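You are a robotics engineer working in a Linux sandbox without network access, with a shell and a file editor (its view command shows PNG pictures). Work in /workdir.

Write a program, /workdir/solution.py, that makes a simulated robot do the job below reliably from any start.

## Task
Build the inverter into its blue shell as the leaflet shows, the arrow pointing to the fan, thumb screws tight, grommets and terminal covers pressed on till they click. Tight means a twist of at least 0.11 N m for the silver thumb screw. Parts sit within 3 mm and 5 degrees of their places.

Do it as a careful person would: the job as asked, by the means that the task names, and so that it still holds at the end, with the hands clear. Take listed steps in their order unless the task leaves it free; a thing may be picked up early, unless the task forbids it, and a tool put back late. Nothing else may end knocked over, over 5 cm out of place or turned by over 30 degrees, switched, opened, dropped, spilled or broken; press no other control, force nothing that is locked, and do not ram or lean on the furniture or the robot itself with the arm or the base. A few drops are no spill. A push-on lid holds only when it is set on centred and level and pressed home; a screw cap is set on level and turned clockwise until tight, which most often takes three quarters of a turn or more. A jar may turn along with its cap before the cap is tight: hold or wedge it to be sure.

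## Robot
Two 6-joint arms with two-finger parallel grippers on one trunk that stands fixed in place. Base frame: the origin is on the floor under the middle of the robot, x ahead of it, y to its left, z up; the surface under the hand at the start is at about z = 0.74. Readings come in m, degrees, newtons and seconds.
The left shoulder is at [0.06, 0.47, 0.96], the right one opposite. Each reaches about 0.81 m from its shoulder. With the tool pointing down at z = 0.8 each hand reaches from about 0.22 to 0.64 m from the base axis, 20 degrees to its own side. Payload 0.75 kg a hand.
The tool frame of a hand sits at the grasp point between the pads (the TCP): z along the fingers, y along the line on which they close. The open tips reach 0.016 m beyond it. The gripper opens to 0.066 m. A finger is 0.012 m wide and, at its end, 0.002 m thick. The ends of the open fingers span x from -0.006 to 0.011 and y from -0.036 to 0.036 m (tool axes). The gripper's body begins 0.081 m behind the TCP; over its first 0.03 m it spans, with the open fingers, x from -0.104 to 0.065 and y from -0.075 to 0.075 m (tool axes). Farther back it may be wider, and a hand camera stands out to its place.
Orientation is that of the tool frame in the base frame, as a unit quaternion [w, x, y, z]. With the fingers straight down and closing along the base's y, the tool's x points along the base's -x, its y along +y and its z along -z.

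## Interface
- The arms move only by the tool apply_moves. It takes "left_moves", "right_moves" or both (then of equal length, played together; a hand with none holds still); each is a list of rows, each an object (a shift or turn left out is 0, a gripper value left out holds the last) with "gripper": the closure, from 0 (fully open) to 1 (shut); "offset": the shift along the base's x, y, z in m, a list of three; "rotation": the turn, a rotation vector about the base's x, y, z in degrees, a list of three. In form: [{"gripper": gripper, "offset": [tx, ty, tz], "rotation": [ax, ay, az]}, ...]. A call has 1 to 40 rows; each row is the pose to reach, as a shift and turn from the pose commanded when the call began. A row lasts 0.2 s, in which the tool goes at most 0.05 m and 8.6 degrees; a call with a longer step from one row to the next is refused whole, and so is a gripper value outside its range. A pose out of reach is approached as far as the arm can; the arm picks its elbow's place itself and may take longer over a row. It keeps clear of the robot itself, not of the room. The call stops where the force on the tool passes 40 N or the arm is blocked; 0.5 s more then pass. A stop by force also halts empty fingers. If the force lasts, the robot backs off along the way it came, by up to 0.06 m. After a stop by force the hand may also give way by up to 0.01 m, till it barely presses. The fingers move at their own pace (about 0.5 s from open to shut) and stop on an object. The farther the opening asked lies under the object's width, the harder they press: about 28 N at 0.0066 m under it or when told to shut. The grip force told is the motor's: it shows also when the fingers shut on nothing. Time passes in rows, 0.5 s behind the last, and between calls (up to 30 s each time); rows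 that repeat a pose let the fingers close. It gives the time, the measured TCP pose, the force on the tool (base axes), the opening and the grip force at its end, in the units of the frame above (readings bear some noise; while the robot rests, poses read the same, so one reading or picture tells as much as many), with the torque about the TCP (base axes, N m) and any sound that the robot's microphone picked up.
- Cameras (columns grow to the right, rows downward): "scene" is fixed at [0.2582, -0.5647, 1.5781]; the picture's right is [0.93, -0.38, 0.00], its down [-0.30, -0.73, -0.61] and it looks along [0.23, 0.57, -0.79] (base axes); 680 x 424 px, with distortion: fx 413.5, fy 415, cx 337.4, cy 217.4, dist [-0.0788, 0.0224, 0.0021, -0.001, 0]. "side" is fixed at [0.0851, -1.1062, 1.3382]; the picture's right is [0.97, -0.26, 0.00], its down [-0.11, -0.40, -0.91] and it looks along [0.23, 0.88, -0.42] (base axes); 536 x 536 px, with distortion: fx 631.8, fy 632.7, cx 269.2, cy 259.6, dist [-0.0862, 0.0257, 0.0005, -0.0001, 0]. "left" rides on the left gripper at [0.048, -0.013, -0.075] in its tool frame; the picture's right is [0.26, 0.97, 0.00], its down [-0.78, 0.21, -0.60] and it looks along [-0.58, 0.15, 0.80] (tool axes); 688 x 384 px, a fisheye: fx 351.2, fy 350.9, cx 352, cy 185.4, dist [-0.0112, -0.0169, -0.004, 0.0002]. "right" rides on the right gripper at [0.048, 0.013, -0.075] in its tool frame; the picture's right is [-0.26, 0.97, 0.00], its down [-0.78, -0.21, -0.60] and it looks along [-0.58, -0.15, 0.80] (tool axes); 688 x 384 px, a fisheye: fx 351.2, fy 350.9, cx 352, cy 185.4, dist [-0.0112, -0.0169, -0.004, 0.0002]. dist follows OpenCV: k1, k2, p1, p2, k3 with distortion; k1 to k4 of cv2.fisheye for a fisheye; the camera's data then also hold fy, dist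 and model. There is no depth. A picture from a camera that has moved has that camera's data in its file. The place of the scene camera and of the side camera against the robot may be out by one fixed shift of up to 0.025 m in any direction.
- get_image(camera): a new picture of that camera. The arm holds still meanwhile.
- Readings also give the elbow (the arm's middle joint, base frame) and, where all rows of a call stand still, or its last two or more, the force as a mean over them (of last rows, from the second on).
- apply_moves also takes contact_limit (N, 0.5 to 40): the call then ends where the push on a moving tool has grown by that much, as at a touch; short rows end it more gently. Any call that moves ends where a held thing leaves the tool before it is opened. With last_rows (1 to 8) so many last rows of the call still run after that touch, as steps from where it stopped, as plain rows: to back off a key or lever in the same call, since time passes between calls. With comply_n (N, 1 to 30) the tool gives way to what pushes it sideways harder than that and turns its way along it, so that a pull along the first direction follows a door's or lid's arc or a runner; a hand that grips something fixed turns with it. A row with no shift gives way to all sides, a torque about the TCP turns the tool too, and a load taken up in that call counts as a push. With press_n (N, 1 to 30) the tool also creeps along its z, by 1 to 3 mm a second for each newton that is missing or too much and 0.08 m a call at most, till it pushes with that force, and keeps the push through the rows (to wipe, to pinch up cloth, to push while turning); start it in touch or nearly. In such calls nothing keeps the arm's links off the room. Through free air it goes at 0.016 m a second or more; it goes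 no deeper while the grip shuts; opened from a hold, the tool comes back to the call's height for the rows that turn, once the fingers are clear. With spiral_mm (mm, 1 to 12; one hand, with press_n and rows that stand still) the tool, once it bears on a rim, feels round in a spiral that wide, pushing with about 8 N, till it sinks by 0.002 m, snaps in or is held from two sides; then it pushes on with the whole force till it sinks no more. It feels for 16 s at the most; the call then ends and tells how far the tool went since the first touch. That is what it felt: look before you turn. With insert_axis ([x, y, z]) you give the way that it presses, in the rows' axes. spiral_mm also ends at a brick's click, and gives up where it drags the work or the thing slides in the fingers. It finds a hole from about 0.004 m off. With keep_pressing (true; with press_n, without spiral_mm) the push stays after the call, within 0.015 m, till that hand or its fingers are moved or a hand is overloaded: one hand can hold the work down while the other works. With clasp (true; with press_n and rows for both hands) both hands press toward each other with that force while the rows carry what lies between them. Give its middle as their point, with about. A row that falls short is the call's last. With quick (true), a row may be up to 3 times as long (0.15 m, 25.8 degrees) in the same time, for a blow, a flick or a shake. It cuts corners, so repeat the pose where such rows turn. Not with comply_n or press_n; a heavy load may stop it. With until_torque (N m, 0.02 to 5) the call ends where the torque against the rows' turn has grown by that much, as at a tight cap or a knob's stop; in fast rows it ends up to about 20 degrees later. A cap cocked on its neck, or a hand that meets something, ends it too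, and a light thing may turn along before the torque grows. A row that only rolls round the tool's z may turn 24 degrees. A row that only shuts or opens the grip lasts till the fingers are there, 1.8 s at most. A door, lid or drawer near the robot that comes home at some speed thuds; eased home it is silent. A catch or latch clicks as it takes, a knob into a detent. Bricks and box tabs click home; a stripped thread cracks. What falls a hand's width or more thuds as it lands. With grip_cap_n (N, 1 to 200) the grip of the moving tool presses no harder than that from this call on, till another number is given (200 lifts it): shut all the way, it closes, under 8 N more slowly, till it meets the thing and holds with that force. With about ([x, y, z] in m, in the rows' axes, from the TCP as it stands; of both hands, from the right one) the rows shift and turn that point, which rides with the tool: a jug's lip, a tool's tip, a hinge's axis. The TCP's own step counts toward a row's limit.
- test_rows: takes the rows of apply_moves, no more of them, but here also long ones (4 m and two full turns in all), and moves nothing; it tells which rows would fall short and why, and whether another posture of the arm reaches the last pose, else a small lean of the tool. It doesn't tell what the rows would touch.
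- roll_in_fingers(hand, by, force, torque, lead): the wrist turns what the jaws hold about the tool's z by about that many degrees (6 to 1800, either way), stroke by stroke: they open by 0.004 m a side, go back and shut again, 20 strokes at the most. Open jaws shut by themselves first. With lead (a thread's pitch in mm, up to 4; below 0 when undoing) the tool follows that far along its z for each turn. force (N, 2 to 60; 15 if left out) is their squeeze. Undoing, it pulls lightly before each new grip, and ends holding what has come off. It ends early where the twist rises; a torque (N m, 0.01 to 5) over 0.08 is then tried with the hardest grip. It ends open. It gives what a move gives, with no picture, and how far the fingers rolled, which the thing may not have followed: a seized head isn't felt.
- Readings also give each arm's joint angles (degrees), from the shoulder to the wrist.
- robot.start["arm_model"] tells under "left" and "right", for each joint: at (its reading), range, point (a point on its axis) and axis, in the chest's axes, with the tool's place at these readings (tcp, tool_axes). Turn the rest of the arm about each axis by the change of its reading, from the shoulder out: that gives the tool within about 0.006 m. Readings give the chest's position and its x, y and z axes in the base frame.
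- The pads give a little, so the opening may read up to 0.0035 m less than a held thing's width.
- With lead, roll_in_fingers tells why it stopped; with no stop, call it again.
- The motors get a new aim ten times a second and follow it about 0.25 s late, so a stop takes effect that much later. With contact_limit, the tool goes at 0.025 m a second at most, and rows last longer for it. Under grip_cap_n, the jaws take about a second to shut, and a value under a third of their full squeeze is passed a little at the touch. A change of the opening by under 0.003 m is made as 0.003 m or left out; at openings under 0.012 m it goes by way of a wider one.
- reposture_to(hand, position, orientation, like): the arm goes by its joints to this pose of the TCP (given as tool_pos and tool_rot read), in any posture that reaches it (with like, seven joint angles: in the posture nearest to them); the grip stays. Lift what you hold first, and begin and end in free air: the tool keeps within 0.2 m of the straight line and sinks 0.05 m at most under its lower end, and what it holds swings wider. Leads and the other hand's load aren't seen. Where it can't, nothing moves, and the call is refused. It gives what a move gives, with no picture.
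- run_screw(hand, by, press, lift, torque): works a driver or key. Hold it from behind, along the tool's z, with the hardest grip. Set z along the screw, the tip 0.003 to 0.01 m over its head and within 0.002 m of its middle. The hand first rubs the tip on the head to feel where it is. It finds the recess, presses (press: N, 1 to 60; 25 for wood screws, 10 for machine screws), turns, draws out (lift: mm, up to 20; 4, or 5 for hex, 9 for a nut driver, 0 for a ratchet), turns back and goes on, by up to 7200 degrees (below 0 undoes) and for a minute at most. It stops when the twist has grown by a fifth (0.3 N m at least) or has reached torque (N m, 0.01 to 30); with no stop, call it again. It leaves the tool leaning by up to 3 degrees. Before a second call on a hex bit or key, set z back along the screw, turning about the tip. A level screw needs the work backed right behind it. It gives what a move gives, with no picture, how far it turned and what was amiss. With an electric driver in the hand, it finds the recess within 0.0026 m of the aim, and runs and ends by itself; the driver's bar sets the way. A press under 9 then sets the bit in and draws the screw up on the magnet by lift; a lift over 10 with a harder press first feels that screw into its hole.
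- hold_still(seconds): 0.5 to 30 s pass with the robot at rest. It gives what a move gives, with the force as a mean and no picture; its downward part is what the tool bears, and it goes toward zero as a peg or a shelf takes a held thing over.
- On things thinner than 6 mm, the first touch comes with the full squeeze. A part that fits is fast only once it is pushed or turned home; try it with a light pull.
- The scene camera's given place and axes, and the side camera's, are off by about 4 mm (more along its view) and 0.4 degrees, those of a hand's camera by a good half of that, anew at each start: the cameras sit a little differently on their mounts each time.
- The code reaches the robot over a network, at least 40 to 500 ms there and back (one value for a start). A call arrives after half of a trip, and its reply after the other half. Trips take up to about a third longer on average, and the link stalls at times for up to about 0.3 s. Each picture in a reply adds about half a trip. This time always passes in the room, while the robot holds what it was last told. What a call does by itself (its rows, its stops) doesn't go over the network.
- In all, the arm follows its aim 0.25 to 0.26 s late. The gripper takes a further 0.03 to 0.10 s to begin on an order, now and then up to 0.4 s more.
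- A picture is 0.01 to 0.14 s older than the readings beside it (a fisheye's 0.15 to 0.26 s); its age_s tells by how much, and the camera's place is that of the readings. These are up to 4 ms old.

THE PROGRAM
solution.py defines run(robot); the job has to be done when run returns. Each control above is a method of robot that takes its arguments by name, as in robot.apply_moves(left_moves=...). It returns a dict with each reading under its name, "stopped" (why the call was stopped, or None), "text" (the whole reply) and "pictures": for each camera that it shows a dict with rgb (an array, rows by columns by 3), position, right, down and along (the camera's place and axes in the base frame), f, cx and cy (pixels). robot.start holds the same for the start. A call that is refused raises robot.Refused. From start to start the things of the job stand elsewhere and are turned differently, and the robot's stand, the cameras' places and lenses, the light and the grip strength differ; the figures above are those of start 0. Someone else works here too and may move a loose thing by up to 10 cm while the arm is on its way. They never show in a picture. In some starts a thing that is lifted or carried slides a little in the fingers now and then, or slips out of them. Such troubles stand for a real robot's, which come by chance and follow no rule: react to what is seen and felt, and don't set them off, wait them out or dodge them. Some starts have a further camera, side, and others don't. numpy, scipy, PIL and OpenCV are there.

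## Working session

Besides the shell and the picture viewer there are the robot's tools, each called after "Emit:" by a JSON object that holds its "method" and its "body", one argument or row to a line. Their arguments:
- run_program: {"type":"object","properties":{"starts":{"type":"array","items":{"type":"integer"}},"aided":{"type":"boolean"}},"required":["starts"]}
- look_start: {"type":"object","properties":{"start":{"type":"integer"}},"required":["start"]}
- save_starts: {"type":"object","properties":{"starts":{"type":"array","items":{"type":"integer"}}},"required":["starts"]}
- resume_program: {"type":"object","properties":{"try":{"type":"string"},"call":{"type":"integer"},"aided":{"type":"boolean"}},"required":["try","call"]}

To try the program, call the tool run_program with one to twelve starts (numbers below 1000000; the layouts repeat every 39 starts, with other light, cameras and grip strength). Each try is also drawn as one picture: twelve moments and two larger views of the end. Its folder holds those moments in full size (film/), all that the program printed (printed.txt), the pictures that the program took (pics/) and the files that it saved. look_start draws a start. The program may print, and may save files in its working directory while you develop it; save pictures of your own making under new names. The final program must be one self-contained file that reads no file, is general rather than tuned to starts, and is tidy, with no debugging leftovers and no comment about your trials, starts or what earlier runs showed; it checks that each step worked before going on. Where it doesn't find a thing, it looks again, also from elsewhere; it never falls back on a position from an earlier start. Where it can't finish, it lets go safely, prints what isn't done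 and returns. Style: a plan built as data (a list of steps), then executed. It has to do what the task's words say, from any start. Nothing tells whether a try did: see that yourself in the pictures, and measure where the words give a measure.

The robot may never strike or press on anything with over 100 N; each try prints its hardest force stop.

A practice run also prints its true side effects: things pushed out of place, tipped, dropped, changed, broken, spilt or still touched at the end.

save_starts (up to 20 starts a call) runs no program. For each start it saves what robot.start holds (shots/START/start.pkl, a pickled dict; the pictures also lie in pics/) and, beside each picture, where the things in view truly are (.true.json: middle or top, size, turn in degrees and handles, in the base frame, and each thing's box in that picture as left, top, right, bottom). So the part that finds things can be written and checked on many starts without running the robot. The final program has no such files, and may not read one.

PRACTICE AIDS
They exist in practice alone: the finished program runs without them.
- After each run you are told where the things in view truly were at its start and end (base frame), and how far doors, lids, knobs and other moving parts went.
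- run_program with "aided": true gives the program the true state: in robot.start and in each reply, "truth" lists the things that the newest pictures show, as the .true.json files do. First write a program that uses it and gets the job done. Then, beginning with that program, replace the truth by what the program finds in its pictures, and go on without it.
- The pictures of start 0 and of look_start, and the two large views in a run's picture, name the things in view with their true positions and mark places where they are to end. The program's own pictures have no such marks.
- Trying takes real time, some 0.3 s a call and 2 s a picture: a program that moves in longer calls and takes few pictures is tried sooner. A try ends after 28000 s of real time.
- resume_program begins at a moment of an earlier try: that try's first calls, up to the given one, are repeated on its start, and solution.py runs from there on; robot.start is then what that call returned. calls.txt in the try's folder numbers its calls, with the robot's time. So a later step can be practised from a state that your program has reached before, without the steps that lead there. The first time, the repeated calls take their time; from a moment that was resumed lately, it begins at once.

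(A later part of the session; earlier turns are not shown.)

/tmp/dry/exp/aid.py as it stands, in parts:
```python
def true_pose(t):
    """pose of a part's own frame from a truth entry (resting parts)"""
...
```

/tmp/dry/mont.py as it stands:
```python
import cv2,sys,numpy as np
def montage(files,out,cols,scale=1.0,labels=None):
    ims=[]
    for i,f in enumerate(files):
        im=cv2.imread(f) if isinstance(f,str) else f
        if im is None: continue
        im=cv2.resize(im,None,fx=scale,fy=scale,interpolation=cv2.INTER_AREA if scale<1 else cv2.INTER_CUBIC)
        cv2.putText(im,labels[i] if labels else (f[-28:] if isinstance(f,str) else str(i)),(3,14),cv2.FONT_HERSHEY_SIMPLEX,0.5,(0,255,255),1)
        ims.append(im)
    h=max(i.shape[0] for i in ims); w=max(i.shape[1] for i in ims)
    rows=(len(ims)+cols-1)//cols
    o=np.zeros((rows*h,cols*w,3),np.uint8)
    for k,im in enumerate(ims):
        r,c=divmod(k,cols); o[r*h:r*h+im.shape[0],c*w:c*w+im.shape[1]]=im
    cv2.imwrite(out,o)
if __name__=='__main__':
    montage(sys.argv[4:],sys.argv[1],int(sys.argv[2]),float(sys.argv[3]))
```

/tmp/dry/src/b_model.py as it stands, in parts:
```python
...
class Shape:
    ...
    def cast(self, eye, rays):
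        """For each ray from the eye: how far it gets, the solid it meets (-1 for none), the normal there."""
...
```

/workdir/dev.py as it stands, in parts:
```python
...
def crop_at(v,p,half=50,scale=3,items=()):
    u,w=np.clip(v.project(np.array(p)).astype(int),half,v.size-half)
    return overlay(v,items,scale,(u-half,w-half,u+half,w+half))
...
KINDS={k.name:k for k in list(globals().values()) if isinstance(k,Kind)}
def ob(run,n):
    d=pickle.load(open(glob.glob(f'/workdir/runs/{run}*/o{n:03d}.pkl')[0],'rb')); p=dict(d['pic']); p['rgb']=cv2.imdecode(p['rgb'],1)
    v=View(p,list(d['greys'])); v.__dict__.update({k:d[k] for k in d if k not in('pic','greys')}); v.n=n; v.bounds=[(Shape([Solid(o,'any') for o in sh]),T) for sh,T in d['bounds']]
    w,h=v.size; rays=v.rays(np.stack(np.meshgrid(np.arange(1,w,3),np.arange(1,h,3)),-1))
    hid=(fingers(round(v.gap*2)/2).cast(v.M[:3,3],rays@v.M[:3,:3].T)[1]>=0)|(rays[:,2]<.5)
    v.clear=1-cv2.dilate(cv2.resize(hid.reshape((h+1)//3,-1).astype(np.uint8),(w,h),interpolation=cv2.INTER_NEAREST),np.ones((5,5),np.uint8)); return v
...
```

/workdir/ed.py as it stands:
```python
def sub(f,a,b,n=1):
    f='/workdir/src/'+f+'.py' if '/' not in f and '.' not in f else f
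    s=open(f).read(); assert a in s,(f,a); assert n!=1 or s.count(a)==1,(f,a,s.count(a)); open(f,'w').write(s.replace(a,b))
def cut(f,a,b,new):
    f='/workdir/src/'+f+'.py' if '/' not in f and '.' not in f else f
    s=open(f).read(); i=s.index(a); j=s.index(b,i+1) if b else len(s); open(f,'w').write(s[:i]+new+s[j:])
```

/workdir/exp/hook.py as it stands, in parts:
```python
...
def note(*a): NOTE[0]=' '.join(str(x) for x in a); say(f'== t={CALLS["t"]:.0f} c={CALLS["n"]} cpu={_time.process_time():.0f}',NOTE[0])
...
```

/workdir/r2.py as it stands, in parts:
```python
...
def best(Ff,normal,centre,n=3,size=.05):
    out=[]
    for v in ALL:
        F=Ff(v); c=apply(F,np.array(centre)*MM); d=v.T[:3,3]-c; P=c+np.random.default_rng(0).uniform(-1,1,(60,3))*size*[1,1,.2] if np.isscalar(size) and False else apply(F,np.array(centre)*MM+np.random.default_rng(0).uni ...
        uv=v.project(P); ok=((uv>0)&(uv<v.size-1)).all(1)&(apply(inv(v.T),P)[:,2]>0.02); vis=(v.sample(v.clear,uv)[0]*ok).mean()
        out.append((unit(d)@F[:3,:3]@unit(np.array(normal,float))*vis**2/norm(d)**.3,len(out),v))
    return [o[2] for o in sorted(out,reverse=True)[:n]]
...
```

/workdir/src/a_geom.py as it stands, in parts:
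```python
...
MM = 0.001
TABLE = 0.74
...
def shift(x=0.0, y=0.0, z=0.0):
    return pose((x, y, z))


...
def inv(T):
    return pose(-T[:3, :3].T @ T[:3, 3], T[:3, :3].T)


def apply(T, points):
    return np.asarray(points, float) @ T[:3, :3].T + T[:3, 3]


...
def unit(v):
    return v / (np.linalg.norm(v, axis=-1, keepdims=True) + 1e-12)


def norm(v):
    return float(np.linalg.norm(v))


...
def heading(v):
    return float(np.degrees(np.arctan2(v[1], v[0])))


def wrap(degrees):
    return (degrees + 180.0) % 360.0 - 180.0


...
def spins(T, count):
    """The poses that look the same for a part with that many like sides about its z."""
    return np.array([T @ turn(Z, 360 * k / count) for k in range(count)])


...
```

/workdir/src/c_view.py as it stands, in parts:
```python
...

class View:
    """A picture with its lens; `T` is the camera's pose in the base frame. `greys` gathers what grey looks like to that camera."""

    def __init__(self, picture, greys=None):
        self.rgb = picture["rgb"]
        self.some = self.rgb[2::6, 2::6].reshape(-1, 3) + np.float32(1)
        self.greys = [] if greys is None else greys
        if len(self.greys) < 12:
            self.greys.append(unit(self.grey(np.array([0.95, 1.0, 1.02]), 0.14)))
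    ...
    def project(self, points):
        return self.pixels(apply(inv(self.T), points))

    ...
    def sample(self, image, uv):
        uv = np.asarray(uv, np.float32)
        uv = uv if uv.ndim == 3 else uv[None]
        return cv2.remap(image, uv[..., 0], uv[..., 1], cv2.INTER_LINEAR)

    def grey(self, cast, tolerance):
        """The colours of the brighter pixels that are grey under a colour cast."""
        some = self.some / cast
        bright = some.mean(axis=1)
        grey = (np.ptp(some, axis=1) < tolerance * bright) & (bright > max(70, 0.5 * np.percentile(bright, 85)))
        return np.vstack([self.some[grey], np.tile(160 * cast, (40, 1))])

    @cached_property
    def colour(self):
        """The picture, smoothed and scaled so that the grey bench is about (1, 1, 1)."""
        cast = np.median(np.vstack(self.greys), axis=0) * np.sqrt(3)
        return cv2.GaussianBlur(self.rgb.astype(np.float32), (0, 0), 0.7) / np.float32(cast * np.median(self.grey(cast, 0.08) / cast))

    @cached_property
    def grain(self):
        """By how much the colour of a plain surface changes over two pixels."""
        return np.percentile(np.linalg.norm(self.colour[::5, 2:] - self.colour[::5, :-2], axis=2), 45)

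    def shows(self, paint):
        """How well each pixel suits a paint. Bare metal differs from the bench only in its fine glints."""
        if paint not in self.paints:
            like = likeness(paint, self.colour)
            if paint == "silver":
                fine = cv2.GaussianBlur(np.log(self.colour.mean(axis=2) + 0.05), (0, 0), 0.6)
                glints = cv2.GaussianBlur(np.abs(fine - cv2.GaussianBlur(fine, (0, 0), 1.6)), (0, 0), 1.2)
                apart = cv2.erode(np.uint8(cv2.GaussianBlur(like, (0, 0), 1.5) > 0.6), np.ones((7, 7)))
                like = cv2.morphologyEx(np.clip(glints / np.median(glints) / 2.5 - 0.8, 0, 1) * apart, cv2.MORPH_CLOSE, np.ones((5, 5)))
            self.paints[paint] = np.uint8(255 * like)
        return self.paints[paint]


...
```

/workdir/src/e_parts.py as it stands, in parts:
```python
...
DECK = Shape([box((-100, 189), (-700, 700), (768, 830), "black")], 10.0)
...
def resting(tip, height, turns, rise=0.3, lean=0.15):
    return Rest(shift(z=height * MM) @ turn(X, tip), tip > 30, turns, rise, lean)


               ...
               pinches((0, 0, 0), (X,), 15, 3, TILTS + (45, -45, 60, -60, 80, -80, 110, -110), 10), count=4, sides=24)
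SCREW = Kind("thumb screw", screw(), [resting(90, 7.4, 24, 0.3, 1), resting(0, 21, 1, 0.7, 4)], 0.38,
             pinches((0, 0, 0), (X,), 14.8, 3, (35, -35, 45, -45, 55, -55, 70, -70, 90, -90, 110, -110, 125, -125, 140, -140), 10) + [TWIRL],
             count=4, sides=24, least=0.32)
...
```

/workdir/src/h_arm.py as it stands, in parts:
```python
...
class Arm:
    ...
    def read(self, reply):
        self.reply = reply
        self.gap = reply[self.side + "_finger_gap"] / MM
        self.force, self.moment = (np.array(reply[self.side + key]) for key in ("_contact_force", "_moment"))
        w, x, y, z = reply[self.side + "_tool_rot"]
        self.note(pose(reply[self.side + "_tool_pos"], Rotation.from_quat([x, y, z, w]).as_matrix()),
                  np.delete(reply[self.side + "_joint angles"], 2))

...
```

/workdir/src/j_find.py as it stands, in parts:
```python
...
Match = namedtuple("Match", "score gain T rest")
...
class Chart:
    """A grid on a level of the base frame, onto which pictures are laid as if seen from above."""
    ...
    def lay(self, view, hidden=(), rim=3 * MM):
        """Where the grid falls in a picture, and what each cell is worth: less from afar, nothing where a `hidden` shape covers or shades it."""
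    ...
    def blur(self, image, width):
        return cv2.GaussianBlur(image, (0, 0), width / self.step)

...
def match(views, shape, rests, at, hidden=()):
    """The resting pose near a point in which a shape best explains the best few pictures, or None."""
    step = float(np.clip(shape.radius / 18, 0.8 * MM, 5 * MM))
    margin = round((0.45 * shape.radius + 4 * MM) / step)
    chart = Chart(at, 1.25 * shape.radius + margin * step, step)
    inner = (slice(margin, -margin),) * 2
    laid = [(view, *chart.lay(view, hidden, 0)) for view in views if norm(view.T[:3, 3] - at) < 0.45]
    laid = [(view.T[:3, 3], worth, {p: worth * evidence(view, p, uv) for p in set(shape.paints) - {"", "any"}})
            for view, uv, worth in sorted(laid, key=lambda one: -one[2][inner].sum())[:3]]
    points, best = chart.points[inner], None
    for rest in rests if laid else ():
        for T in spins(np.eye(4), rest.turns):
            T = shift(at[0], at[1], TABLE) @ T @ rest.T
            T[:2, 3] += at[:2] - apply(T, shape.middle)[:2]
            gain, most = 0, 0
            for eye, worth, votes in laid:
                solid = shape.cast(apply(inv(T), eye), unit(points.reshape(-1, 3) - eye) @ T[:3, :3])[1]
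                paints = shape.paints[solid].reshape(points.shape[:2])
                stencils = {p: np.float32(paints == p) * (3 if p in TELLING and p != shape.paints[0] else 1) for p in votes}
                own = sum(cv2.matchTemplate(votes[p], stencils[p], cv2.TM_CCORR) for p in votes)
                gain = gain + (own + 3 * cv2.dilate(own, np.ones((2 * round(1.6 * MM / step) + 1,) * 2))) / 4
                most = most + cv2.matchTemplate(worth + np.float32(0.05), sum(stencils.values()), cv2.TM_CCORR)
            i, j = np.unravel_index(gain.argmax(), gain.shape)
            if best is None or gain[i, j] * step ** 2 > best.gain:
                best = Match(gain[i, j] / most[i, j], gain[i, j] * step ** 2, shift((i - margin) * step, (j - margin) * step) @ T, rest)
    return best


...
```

```bash
cd /workdir && cat > /tmp/e.py <<'EOF'
from ed import *
cut('c_view','                fine = cv2.GaussianBlur(np.log','            self.paints[paint] =','''                light, glints = np.log(self.colour.mean(axis=2) + 0.05), 0
                for width in WID:
                    fine = cv2.GaussianBlur(light, (0, 0), width)
                    ripple = cv2.GaussianBlur(np.abs(fine - cv2.GaussianBlur(fine, (0, 0), 1 + width)), (0, 0), 0.6 + width)
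                    glints = np.maximum(glints, ripple / np.median(ripple))
                apart = cv2.erode(np.uint8(cv2.GaussianBlur(like * (light > -1.05), (0, 0), 1.5) > 0.6), np.ones((7, 7)))
                like = cv2.morphologyEx(np.clip(glints / G1 - G0, 0, 1) * apart, cv2.MORPH_CLOSE, np.ones((CL, CL)))
''')
sub('c_view','class View:','WID,G1,G0,CL=(0.6,1.3),2.5,.8,5\nclass View:')
EOF
PYTHONPATH=. python /tmp/e.py; cat > sc4.py <<'EOF'
from dev import *
import dev
exec(open('exp/aid.py').read().split('KINDS=')[0])
C=[]
for run,ns in (('028_start9',(28,29,30,31,33,38,39,41)),('028_start3',(25,26,27,28,29,30,31,32)),('029_start9',(41,44,45,47,48,49,54))):
  for n in ns:
    v=ob(run,n); c=[true_pose(t) for t in v.truth if 'screw' in t['name']]
    spot=np.array([float(x) for x in v.note.split('[')[1].split(']')[0].split()])*1e-3
    C.append((v,spot,min(c,key=lambda T:norm(T[:3,3]-spot))))
for P in eval(sys.argv[1]):
  dev.WID,dev.G1,dev.G0,dev.CL=P; out=[]; ims=[]
  for v,spot,T in C:
    v.paints={}; hid=[(KINDS[n].shape,U) for n,U in v.things if U[2,3]>0 and 'screw' not in n]
    m=match([v],SCREW.shape,SCREW.rests[:1],spot,hid)
    fl=[match([v],SCREW.shape,SCREW.rests[:1],spot+d,hid) for d in ((.035,0,0),(-.035,0,0),(0,.035,0),(0,-.035,0))]
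    out.append((m.score,abs(wrap(heading(T[:3,2])-heading(m.T[:3,2]))),max(x.score for x in fl if x)))
    im=crop_at(v,spot,36,2,[(SCREW.shape,m.T)]); u,w=np.clip(v.project(spot).astype(int),36,v.size-36); ims.append(np.vstack([im,cv2.cvtColor(cv2.resize(v.shows('silver')[w-36:w+36,u-36:u+36],None,fx=2,fy=2),8)]))
  out=np.array(out); print(P,'true',np.sort(out[:,0])[:7],'ang',np.sort(out[:,1])[-4:].round(),'false',np.sort(out[:,2])[-4:])
ims+=[ims[0]*0]; cv2.imwrite('v/a.png',np.vstack([np.hstack(ims[i:i+8]) for i in range(0,24,8)]))
EOF
python sc4.py "[((.6,),2.5,.8,5),((.6,),1.5,1.2,5),((.6,),1.5,1.2,9),((.6,1.3),2.5,.8,5),((.6,1.3),2.5,.8,9),((1.,),2.5,.8,7),((.6,1.3,2.2),2.5,1,7),((.6,1.3),2,1,9)]"
```

```text
((0.6,), 2.5, 0.8, 5) true [0.25 0.26 0.29 0.36 0.36 0.49 0.53] ang [11. 13. 13. 88.] false [0.4  0.47 0.48 0.59]
((0.6,), 1.5, 1.2, 5) true [0.52 0.55 0.59 0.61 0.61 0.63 0.71] ang [11. 11. 13. 88.] false [0.66 0.69 0.73 0.76]
((0.6,), 1.5, 1.2, 9) true [0.65 0.65 0.69 0.7  0.73 0.76 0.84] ang [11. 11. 11. 88.] false [0.78 0.78 0.79 0.79]
((0.6, 1.3), 2.5, 0.8, 5) true [0.45 0.54 0.56 0.58 0.58 0.59 0.65] ang [ 88.  95. 113. 128.] false [0.61 0.64 0.65 0.77]
((0.6, 1.3), 2.5, 0.8, 9) true [0.62 0.64 0.67 0.68 0.68 0.69 0.7 ] ang [ 58.  95. 113. 128.] false [0.73 0.75 0.77 0.79]
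((1.0,), 2.5, 0.8, 7) true [0.41 0.48 0.53 0.53 0.54 0.57 0.63] ang [ 13.  13.  88. 113.] false [0.59 0.63 0.68 0.77]
((0.6, 1.3, 2.2), 2.5, 1, 7) true [0.37 0.48 0.52 0.54 0.58 0.6  0.74] ang [ 95. 113. 116. 128.] false [0.59 0.62 0.69 0.78]
((0.6, 1.3), 2, 1, 9) true [0.66 0.71 0.73 0.75 0.75 0.76 0.78] ang [ 58.  95. 113. 128.] false [0.78 0.79 0.79 0.8 ]
```

View /workdir/v/a.png

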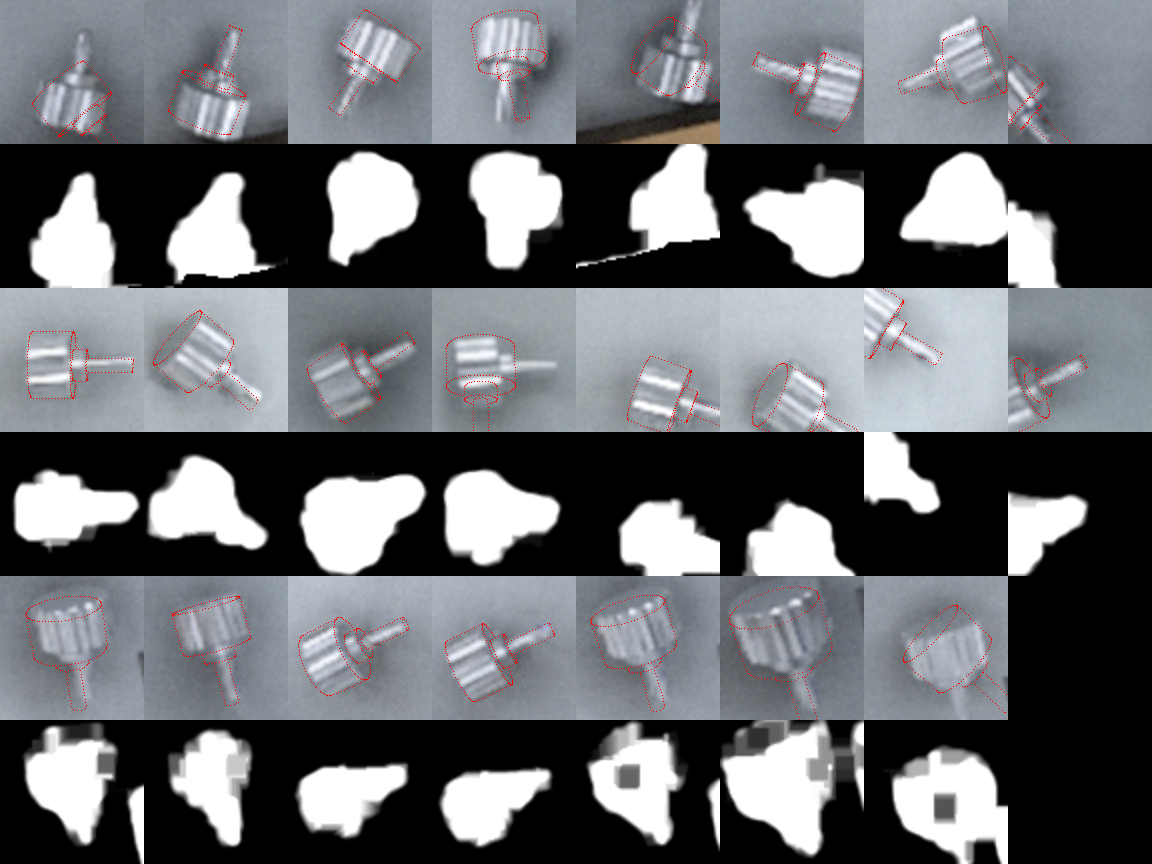

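```bash
cd /workdir && cp old/src_ctx7/c_view.py /tmp/c_old.py && cat > /tmp/e.py <<'EOF'
from ed import *
sub('c_view','WID,G1,G0,CL=(0.6,1.3),2.5,.8,5\n','')
cut('c_view','                light, glints = np.log','            self.paints[paint] =','''                fine = cv2.GaussianBlur(self.light, (0, 0), 0.6)
                glints = cv2.GaussianBlur(np.abs(fine - cv2.GaussianBlur(fine, (0, 0), 1.6)), (0, 0), 1.2)
                apart = cv2.erode(np.uint8(cv2.GaussianBlur(like * (self.light > -1.05), (0, 0), 1.5) > 0.6), np.ones((7, 7)))
                like = cv2.morphologyEx(np.clip(glints / np.median(glints) / 2.5 - 0.8, 0, 1) * apart, cv2.MORPH_CLOSE, np.ones((5, 5)))
''')
sub('c_view','''    @cached_property
    def grain(self):''','''    @cached_property
    def light(self):
        return np.log(self.colour.mean(axis=2) + 0.05)

    @cached_property
    def grain(self):''')
EOF
PYTHONPATH=. python /tmp/e.py; cat > sc4.py <<'EOF'
from dev import *
import dev
exec(open('exp/aid.py').read().split('KINDS=')[0])
def match_metal(views,shape,at,hidden,L,K,B,RING,HP):
    step=0.5*MM; margin=20; chart=Chart(at,1.25*shape.radius+margin*step,step); inner=(slice(margin,-margin),)*2; points=chart.points[inner]; best=None; laid=[]
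    for v in views:
        uv,worth=chart.lay(v,hidden,MM); light=v.sample(v.light,uv); light=light-chart.blur(light,HP*MM); laid.append((v.T[:3,3],worth*(v.sample(v.light,uv)>-1.05),np.gradient(light)))
    rest=SCREW.rests[0]
    for T in spins(np.eye(4),36):
        T=shift(at[0],at[1],TABLE)@T@rest.T; T[:2,3]+=at[:2]-apply(T,shape.middle)[:2]; ax=T[:2,2]; gain=most=0
        o=np.mgrid[-8:9,-8:9].T; o=o.transpose(1,0,2); ker=np.exp(-.5*((o@ax/(L*2))**2+(o@(ax[::-1]*(1,-1))/.6)**2)); ker=np.float32(ker/ker.sum())
        for eye,worth,(gx,gy) in laid:
            across=np.abs(cv2.filter2D(np.float32(gx*ax[1]-gy*ax[0]),-1,ker)); along=np.abs(cv2.filter2D(np.float32(gx*ax[0]+gy*ax[1]),-1,ker)); noise=np.median(across)+1e-5
            e=np.float32(np.tanh(np.maximum(across-along,0)/noise/K)**2)
            far,solid,n=shape.cast(apply(inv(T),eye),unit(points.reshape(-1,3)-eye)@T[:3,:3]); whole=np.uint8(solid>=0).reshape(points.shape[:2]); side=np.uint8((solid>=0)&(abs(n[:,2])<.5)).reshape(points.shape[:2])
            side=np.float32(cv2.dilate(side,np.ones((3,3)))); ring=np.float32(cv2.dilate(whole,np.ones((15,15)))-cv2.dilate(whole,np.ones((5,5))))
            gain=gain+cv2.matchTemplate(worth*e,side-np.float32(RING*side.sum()/ring.sum())*ring,cv2.TM_CCORR); most=most+cv2.matchTemplate(worth*np.float32(.5)+np.float32(worth.max()*.5+.02),side,cv2.TM_CCORR)
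        sc=gain/most; i,j=np.unravel_index(sc.argmax(),sc.shape)
        if best is None or sc[i,j]>best.score: best=Match(sc[i,j],gain[i,j],shift((i-margin)*step,(j-margin)*step)@T,rest)
    return best
C=[]
for run,ns in (('028_start9',(28,29,30,31,33,38,39,41)),('028_start3',(25,26,27,28,29,30,31,32)),('029_start9',(41,44,45,47,48,49,54))):
  for n in ns:
    v=ob(run,n); c=[true_pose(t) for t in v.truth if 'screw' in t['name']]
    spot=np.array([float(x) for x in v.note.split('[')[1].split(']')[0].split()])*1e-3
    if n!=54: spot=apply(match([v],SCREW.shape,SCREW.rests[:1],spot,[]).T,SCREW.shape.middle)
    C.append((v,spot,min(c,key=lambda T:norm(T[:3,3]-spot))))
for P in eval(sys.argv[1]):
  out=[]; ims=[]
  for v,spot,T in C:
    hid=[(KINDS[n].shape,U) for n,U in v.things if U[2,3]>0 and 'screw' not in n]+[(DECK,np.eye(4))]
    m=match_metal([v],SCREW.shape,spot,hid,*P)
    fl=[match_metal([v],SCREW.shape,spot+d,hid,*P) for d in ((.04,0,0),(-.04,0,0),(0,.04,0))]
    out.append((m.score,abs(wrap(heading(T[:3,2])-heading(m.T[:3,2]))),max(x.score for x in fl if x)))
    ims.append(crop_at(v,spot,36,3,[(SCREW.shape,m.T)]))
  out=np.array(out); print(P,'true',np.sort(out[:,0])[:7],'ang',np.sort(out[:,1])[-4:].round(),'false',np.sort(out[:,2])[-5:])
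ims+=[ims[0]*0]; cv2.imwrite('v/a.png',np.vstack([np.hstack(ims[i:i+6]) for i in range(0,24,6)]))
EOF
time python sc4.py "[(1.2,3,0,1,4),(1.2,6,0,1,4),(1.2,4,0,1,2),(2,4,0,1,2),(.7,4,0,1,2),(1.2,4,0,1.5,2)]"
```

```text
(1.2, 3, 0, 1, 4) true [0.29 0.33 0.34 0.34 0.34 0.35 0.37] ang [ 27. 154. 168. 177.] false [0.35 0.35 0.35 0.37 0.42]
(1.2, 6, 0, 1, 4) true [0.23 0.25 0.26 0.3  0.32 0.32 0.33] ang [ 15.  22.  88. 154.] false [0.26 0.26 0.29 0.35 0.37]
(1.2, 4, 0, 1, 2) true [0.28 0.29 0.34 0.35 0.36 0.36 0.4 ] ang [  8.  13.  78. 177.] false [0.25 0.27 0.29 0.33 0.35]
(2, 4, 0, 1, 2) true [0.3  0.31 0.33 0.39 0.39 0.4  0.41] ang [16. 18. 22. 82.] false [0.27 0.28 0.3  0.36 0.36]
(0.7, 4, 0, 1, 2) true [0.26 0.26 0.31 0.31 0.33 0.33 0.37] ang [ 14.  14.  78. 177.] false [0.23 0.25 0.27 0.33 0.34]
(1.2, 4, 0, 1.5, 2) true [0.22 0.23 0.27 0.29 0.29 0.29 0.3 ] ang [ 13.  18.  78. 177.] false [0.22 0.24 0.25 0.26 0.28]
real	2m3.016s
user	2m2.875s
sys	0m0.254s
```

View /workdir/v/a.png

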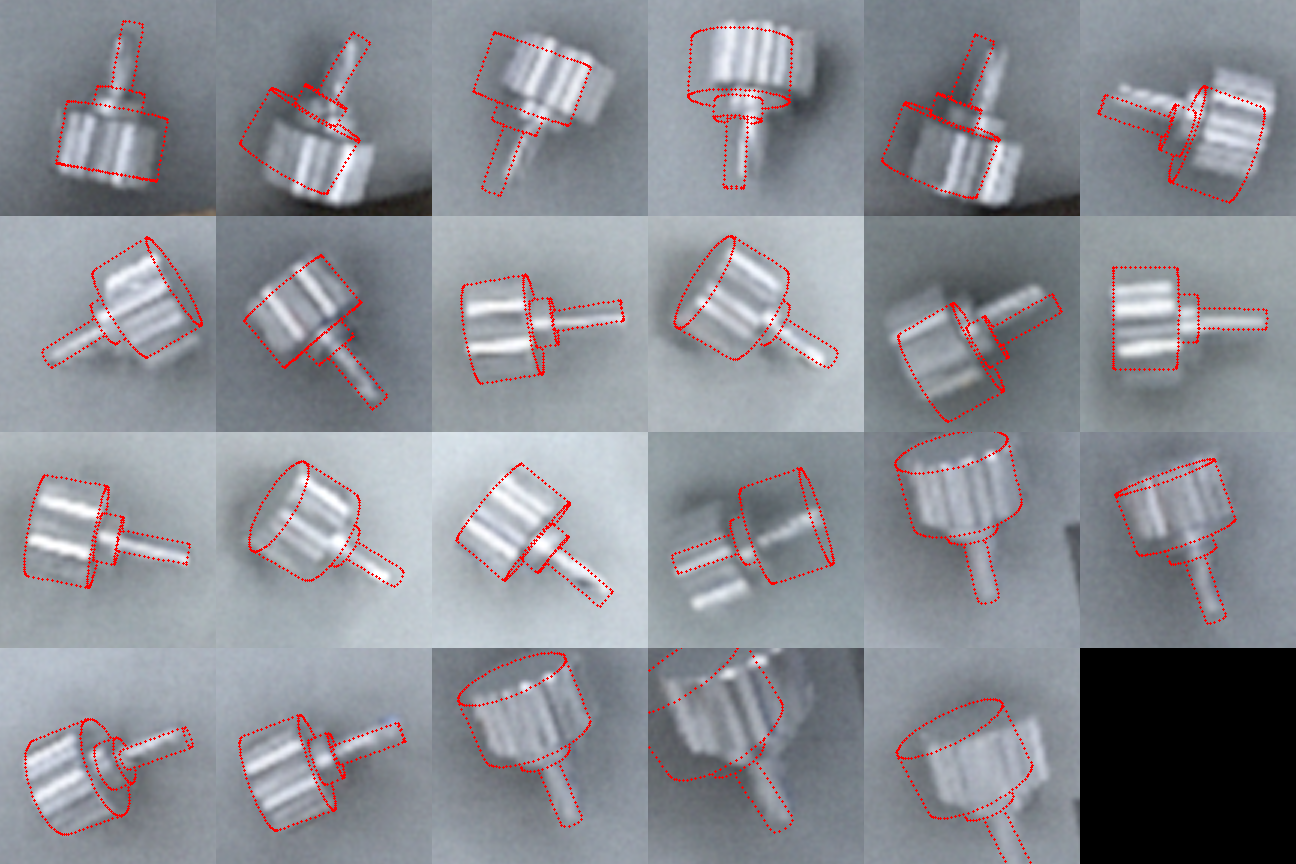

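```bash
cd /workdir && cat > /tmp/e.py <<'EOF'
from ed import *
cut('c_view','                apart = cv2.erode(','            self.paints[paint] =','''                apart = cv2.erode(np.uint8(cv2.GaussianBlur(like * (self.light > -1.05), (0, 0), 1.5) > 0.6) * self.clear, np.ones((ER, ER)))
                like = cv2.morphologyEx(np.clip(glints / np.median(glints) / G1 - G0, 0, 1) * apart, cv2.MORPH_CLOSE, np.ones((CL, CL)))
''')
sub('c_view','class View:','G1,G0,CL,ER,RING=2.5,.8,5,7,0\nclass View:')
sub('j_find','''                own = sum(cv2''','''                if "silver" in votes:
                    rims = [cv2.dilate(stencils["silver"], cv2.getStructuringElement(cv2.MORPH_ELLIPSE, (n, n))) for n in (7, 13)]
                    gain = gain - RING * cv2.matchTemplate(np.maximum(votes["silver"], 0), rims[1] - rims[0], cv2.TM_CCORR)
                own = sum(cv2''')
EOF
PYTHONPATH=. python /tmp/e.py; cat > sc4.py <<'EOF'
from dev import *
import dev
exec(open('exp/aid.py').read().split('KINDS=')[0])
C=[]
for run,ns in (('028_start9',(28,29,30,31,33,38,39,41)),('028_start3',(25,26,27,28,29,30,31,32)),('029_start9',(41,44,45,47,48,49,54))):
  for n in ns:
    v=ob(run,n); c=[true_pose(t) for t in v.truth if 'screw' in t['name']]
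    spot=np.array([float(x) for x in v.note.split('[')[1].split(']')[0].split()])*1e-3
    if n!=54: spot=apply(match([v],SCREW.shape,SCREW.rests[:1],spot,[]).T,SCREW.shape.middle)
    C.append((v,spot,min(c,key=lambda T:norm(T[:3,3]-spot))))
for P in eval(sys.argv[1]):
  dev.G1,dev.G0,dev.CL,dev.ER,dev.RING=P; out=[]; ims=[]; F=[]
  for v,spot,T in C:
    v.paints={}; hid=[(KINDS[n].shape,U) for n,U in v.things if U[2,3]>0 and 'screw' not in n]+[(DECK,np.eye(4))]+v.bounds
    m=match([v],SCREW.shape,SCREW.rests[:1],spot,hid)
    fl=[match([v],SCREW.shape,SCREW.rests[:1],spot+d,hid) for d in ((.04,0,0),(-.04,0,0),(0,.04,0),(0,-.04,0))]; w=max((x for x in fl if x),key=lambda x:x.score); F.append((w.score,crop_at(v,w.T[:3,3],36,2,[(SCREW.shape,w.T)])))
    out.append((m.score,abs(wrap(heading(T[:3,2])-heading(m.T[:3,2]))),w.score))
    ims.append(crop_at(v,spot,36,2,[(SCREW.shape,m.T)]))
  out=np.array(out); print(P,'true',np.sort(out[:,0])[:7],'ang',np.sort(out[:,1])[-4:].round(),'false',np.sort(out[:,2])[-5:])
ims+=[ims[0]*0]+[f[1] for f in sorted(F,key=lambda f:-f[0])[:8]]; cv2.imwrite('v/a.png',np.vstack([np.hstack(ims[i:i+8]) for i in range(0,32,8)]))
EOF
time python sc4.py "[(2.5,.8,5,7,0),(1.5,1.2,5,7,0),(1.5,1.2,5,7,1),(1.5,1.2,5,11,.5),(1.2,1.4,5,7,.5),(1.5,1.2,7,7,.5),(1.5,1.2,5,7,.5)]"
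```

```text
(2.5, 0.8, 5, 7, 0) true [0.24 0.26 0.28 0.33 0.34 0.47 0.53] ang [11. 13. 13. 88.] false [0.37 0.38 0.49 0.56 0.63]
(1.5, 1.2, 5, 7, 0) true [0.52 0.53 0.58 0.59 0.6  0.62 0.72] ang [11. 11. 13. 88.] false [0.64 0.65 0.74 0.76 0.79]
(1.5, 1.2, 5, 7, 1) true [0.51 0.52 0.57 0.59 0.59 0.62 0.72] ang [11. 11. 13. 88.] false [0.56 0.58 0.7  0.7  0.72]
(1.5, 1.2, 5, 11, 0.5) true [0.51 0.52 0.57 0.59 0.6  0.62 0.72] ang [11. 11. 13. 88.] false [0.6  0.6  0.73 0.73 0.76]
(1.2, 1.4, 5, 7, 0.5) true [0.59 0.61 0.65 0.65 0.66 0.78 0.79] ang [10. 11. 11. 88.] false [0.65 0.68 0.76 0.76 0.77]
(1.5, 1.2, 7, 7, 0.5) true [0.6  0.6  0.62 0.63 0.64 0.74 0.8 ] ang [10. 11. 11. 88.] false [0.72 0.72 0.76 0.76 0.77]
(1.5, 1.2, 5, 7, 0.5) true [0.51 0.52 0.57 0.59 0.6  0.62 0.72] ang [11. 11. 13. 88.] false [0.6  0.6  0.72 0.73 0.76]
real	0m50.756s
user	0m50.840s
sys	0m0.304s
```

View /workdir/v/a.png

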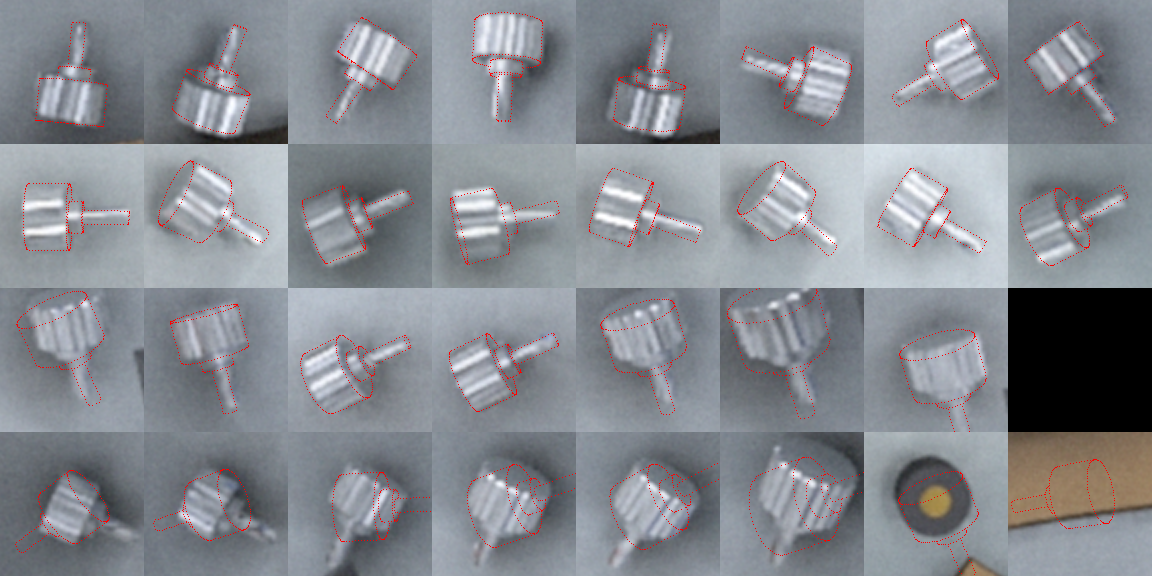

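```bash
cd /workdir && cat > /tmp/e.py <<'EOF'
from ed import *
sub('c_view','G1,G0,CL,ER,RING=2.5,.8,5,7,0\n','')
sub('c_view','np.ones((ER, ER))','np.ones((7, 7))')
sub('c_view','np.clip(glints / np.median(glints) / G1 - G0, 0, 1) * apart, cv2.MORPH_CLOSE, np.ones((CL, CL))','np.clip(glints / np.median(glints) / 1.3 - 1.35, 0, 1) * apart, cv2.MORPH_CLOSE, np.ones((5, 5))')
cut('j_find','                if "silver" in votes:','                own = sum(cv2','')
sub('e_parts','resting(0, 21, 1, 0.7, 4)], 0.38,','resting(0, 21, 1, 0.7, 4)], 0.42,')
EOF
PYTHONPATH=. python /tmp/e.py; sed -i 's/c=\[true_pose(t) for t in v.truth if .screw. in t\[.name.\]\]$/c=[true_pose(t) for t in v.truth if "screw" in t["name"]]/' sc5.py; sed -i 's/47,48,49,54))/47,48,49))/; s/ims+=\[ims\[0\]\*0\];/ims+=[ims[0]*0]*2;/' sc5.py; python sc5.py "[((0,),1.5,.05,6,.8),((-3,-1.5,0,1.5,3),1,.05,6,.8),((-3,-1.5,0,1.5,3),1.5,.05,6,.8),((-3,-1.5,0,1.5,3),1.5,.05,8,.8),((-2,0,2),1.5,.05,6,.6),((-2,0,2),1.5,.05,7,.8)]"; cat sc2.py; python sc2.py
```

```text
match [0.93 0.9  0.94 0.89 0.89 0.94 0.89 0.84 0.89 0.86 0.95 0.89 0.89 0.82 0.88 0.63 0.65 0.72 0.75 0.87 0.64 0.59] [ 7.  8. 11.  4.  8. 11. 11.  2.  5.  5.  5. 10.  5.  5.  7.  7. 13.  2.  2.  2.  2.  2.]
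grain [2.03 1.96 1.87 1.8  2.08 1.62 1.79 2.12 1.51 1.54 1.76 1.77 1.5  1.5  1.33 1.68 1.92 2.1  2.15 2.14 1.92 2.16]
((0,), 1.5, 0.05, 6, 0.8) cover [0.33 0.54 0.62] ang [1.21 2.21 7.84] rep [0.21 0.99 2.7 ] blank [0.26 0.34] turned [0.41 0.54] rival [-0.01  0.38]
((-3, -1.5, 0, 1.5, 3), 1, 0.05, 6, 0.8) cover [0.33 0.55 0.61] ang [1.28 2.67 9.8 ] rep [0.18 0.92 2.4 ] blank [0.28 0.34] turned [0.44 0.67] rival [-0.02  0.15]
((-3, -1.5, 0, 1.5, 3), 1.5, 0.05, 6, 0.8) cover [0.32 0.54 0.57] ang [1.28 2.54 9.67] rep [0.19 0.91 2.46] blank [0.17 0.26] turned [0.38 0.65] rival [-0.01  0.16]
((-3, -1.5, 0, 1.5, 3), 1.5, 0.05, 8, 0.8) cover [0.36 0.52 0.56] ang [1.46 2.57 9.24] rep [0.57 1.03 2.44] blank [0.17 0.26] turned [0.37 0.64] rival [0.05 0.23]
((-2, 0, 2), 1.5, 0.05, 6, 0.6) cover [0.36 0.55 0.6 ] ang [1.2  2.47 9.91] rep [0.18 0.91 2.38] blank [0.18 0.28] turned [0.39 0.64] rival [-0.03  0.2 ]
((-2, 0, 2), 1.5, 0.05, 7, 0.8) cover [0.34 0.52 0.59] ang [1.24 2.13 9.11] rep [0.48 0.99 2.34] blank [0.17 0.28] turned [0.38 0.65] rival [0.06 0.16]
from dev import *
exec(open('exp/aid.py').read().split('KINDS=')[0])
for s in [int(a) for a in sys.argv[1:]] or (0,1,4,7,10,14,16,17,19,29,30,37):
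    V,tr,things,B=calibrated(s); t0=time.time()
    hid=[(sh,T) for n,sh,T in things if n not in('thumb screw','strip')]+B
    ms=search(V,replace(SCREW,rests=SCREW.rests[:1]),(.48,0),(.31,.58),hid,4); c=[true_pose(t) for t in tr if 'screw' in t['name']]
    def err(m):
        T=min(c,key=lambda T:norm((T-m.T)[:3,3])); return f'{norm((T-m.T)[:2,3])*1e3:.0f}/{angle_between(T[:3,2],m.T[:3,2]):.0f}'
    print(s,len(c),' '.join(f'{m.score:.2f}:{err(m)}' for m in ms),f'{time.time()-t0:.0f}s')
0 4 0.89:3/11 0.89:4/0 0.78:5/9 0.76:3/9 2s
1 4 0.90:6/16 0.88:5/5 0.86:4/12 0.64:4/1 0.52:110/57 2s
4 4 0.91:2/7 0.87:2/2 0.77:2/1 0.75:3/4 2s
7 4 0.89:6/7 0.90:6/7 0.86:3/2 0.75:1/136 0.10:74/1 2s
10 4 0.91:2/1 0.86:4/4 0.78:3/7 0.77:4/140 2s
14 4 0.89:5/9 0.80:4/4 0.86:9/3 0.77:8/4 2s
16 4 0.92:7/2 0.88:5/13 0.76:6/5 0.69:4/4 0.14:187/32 2s
17 4 0.93:9/11 0.87:8/3 0.71:9/1 0.55:11/42 2s
19 4 0.87:6/3 0.79:4/1 0.79:5/5 0.65:5/6 2s
29 4 0.89:8/14 0.84:7/16 0.87:6/2 0.75:5/9 2s
30 4 0.89:2/3 0.87:3/5 0.61:2/0 0.69:1/6 2s
37 4 0.86:4/10 0.79:4/3 0.67:4/7 0.64:3/10 2s
```

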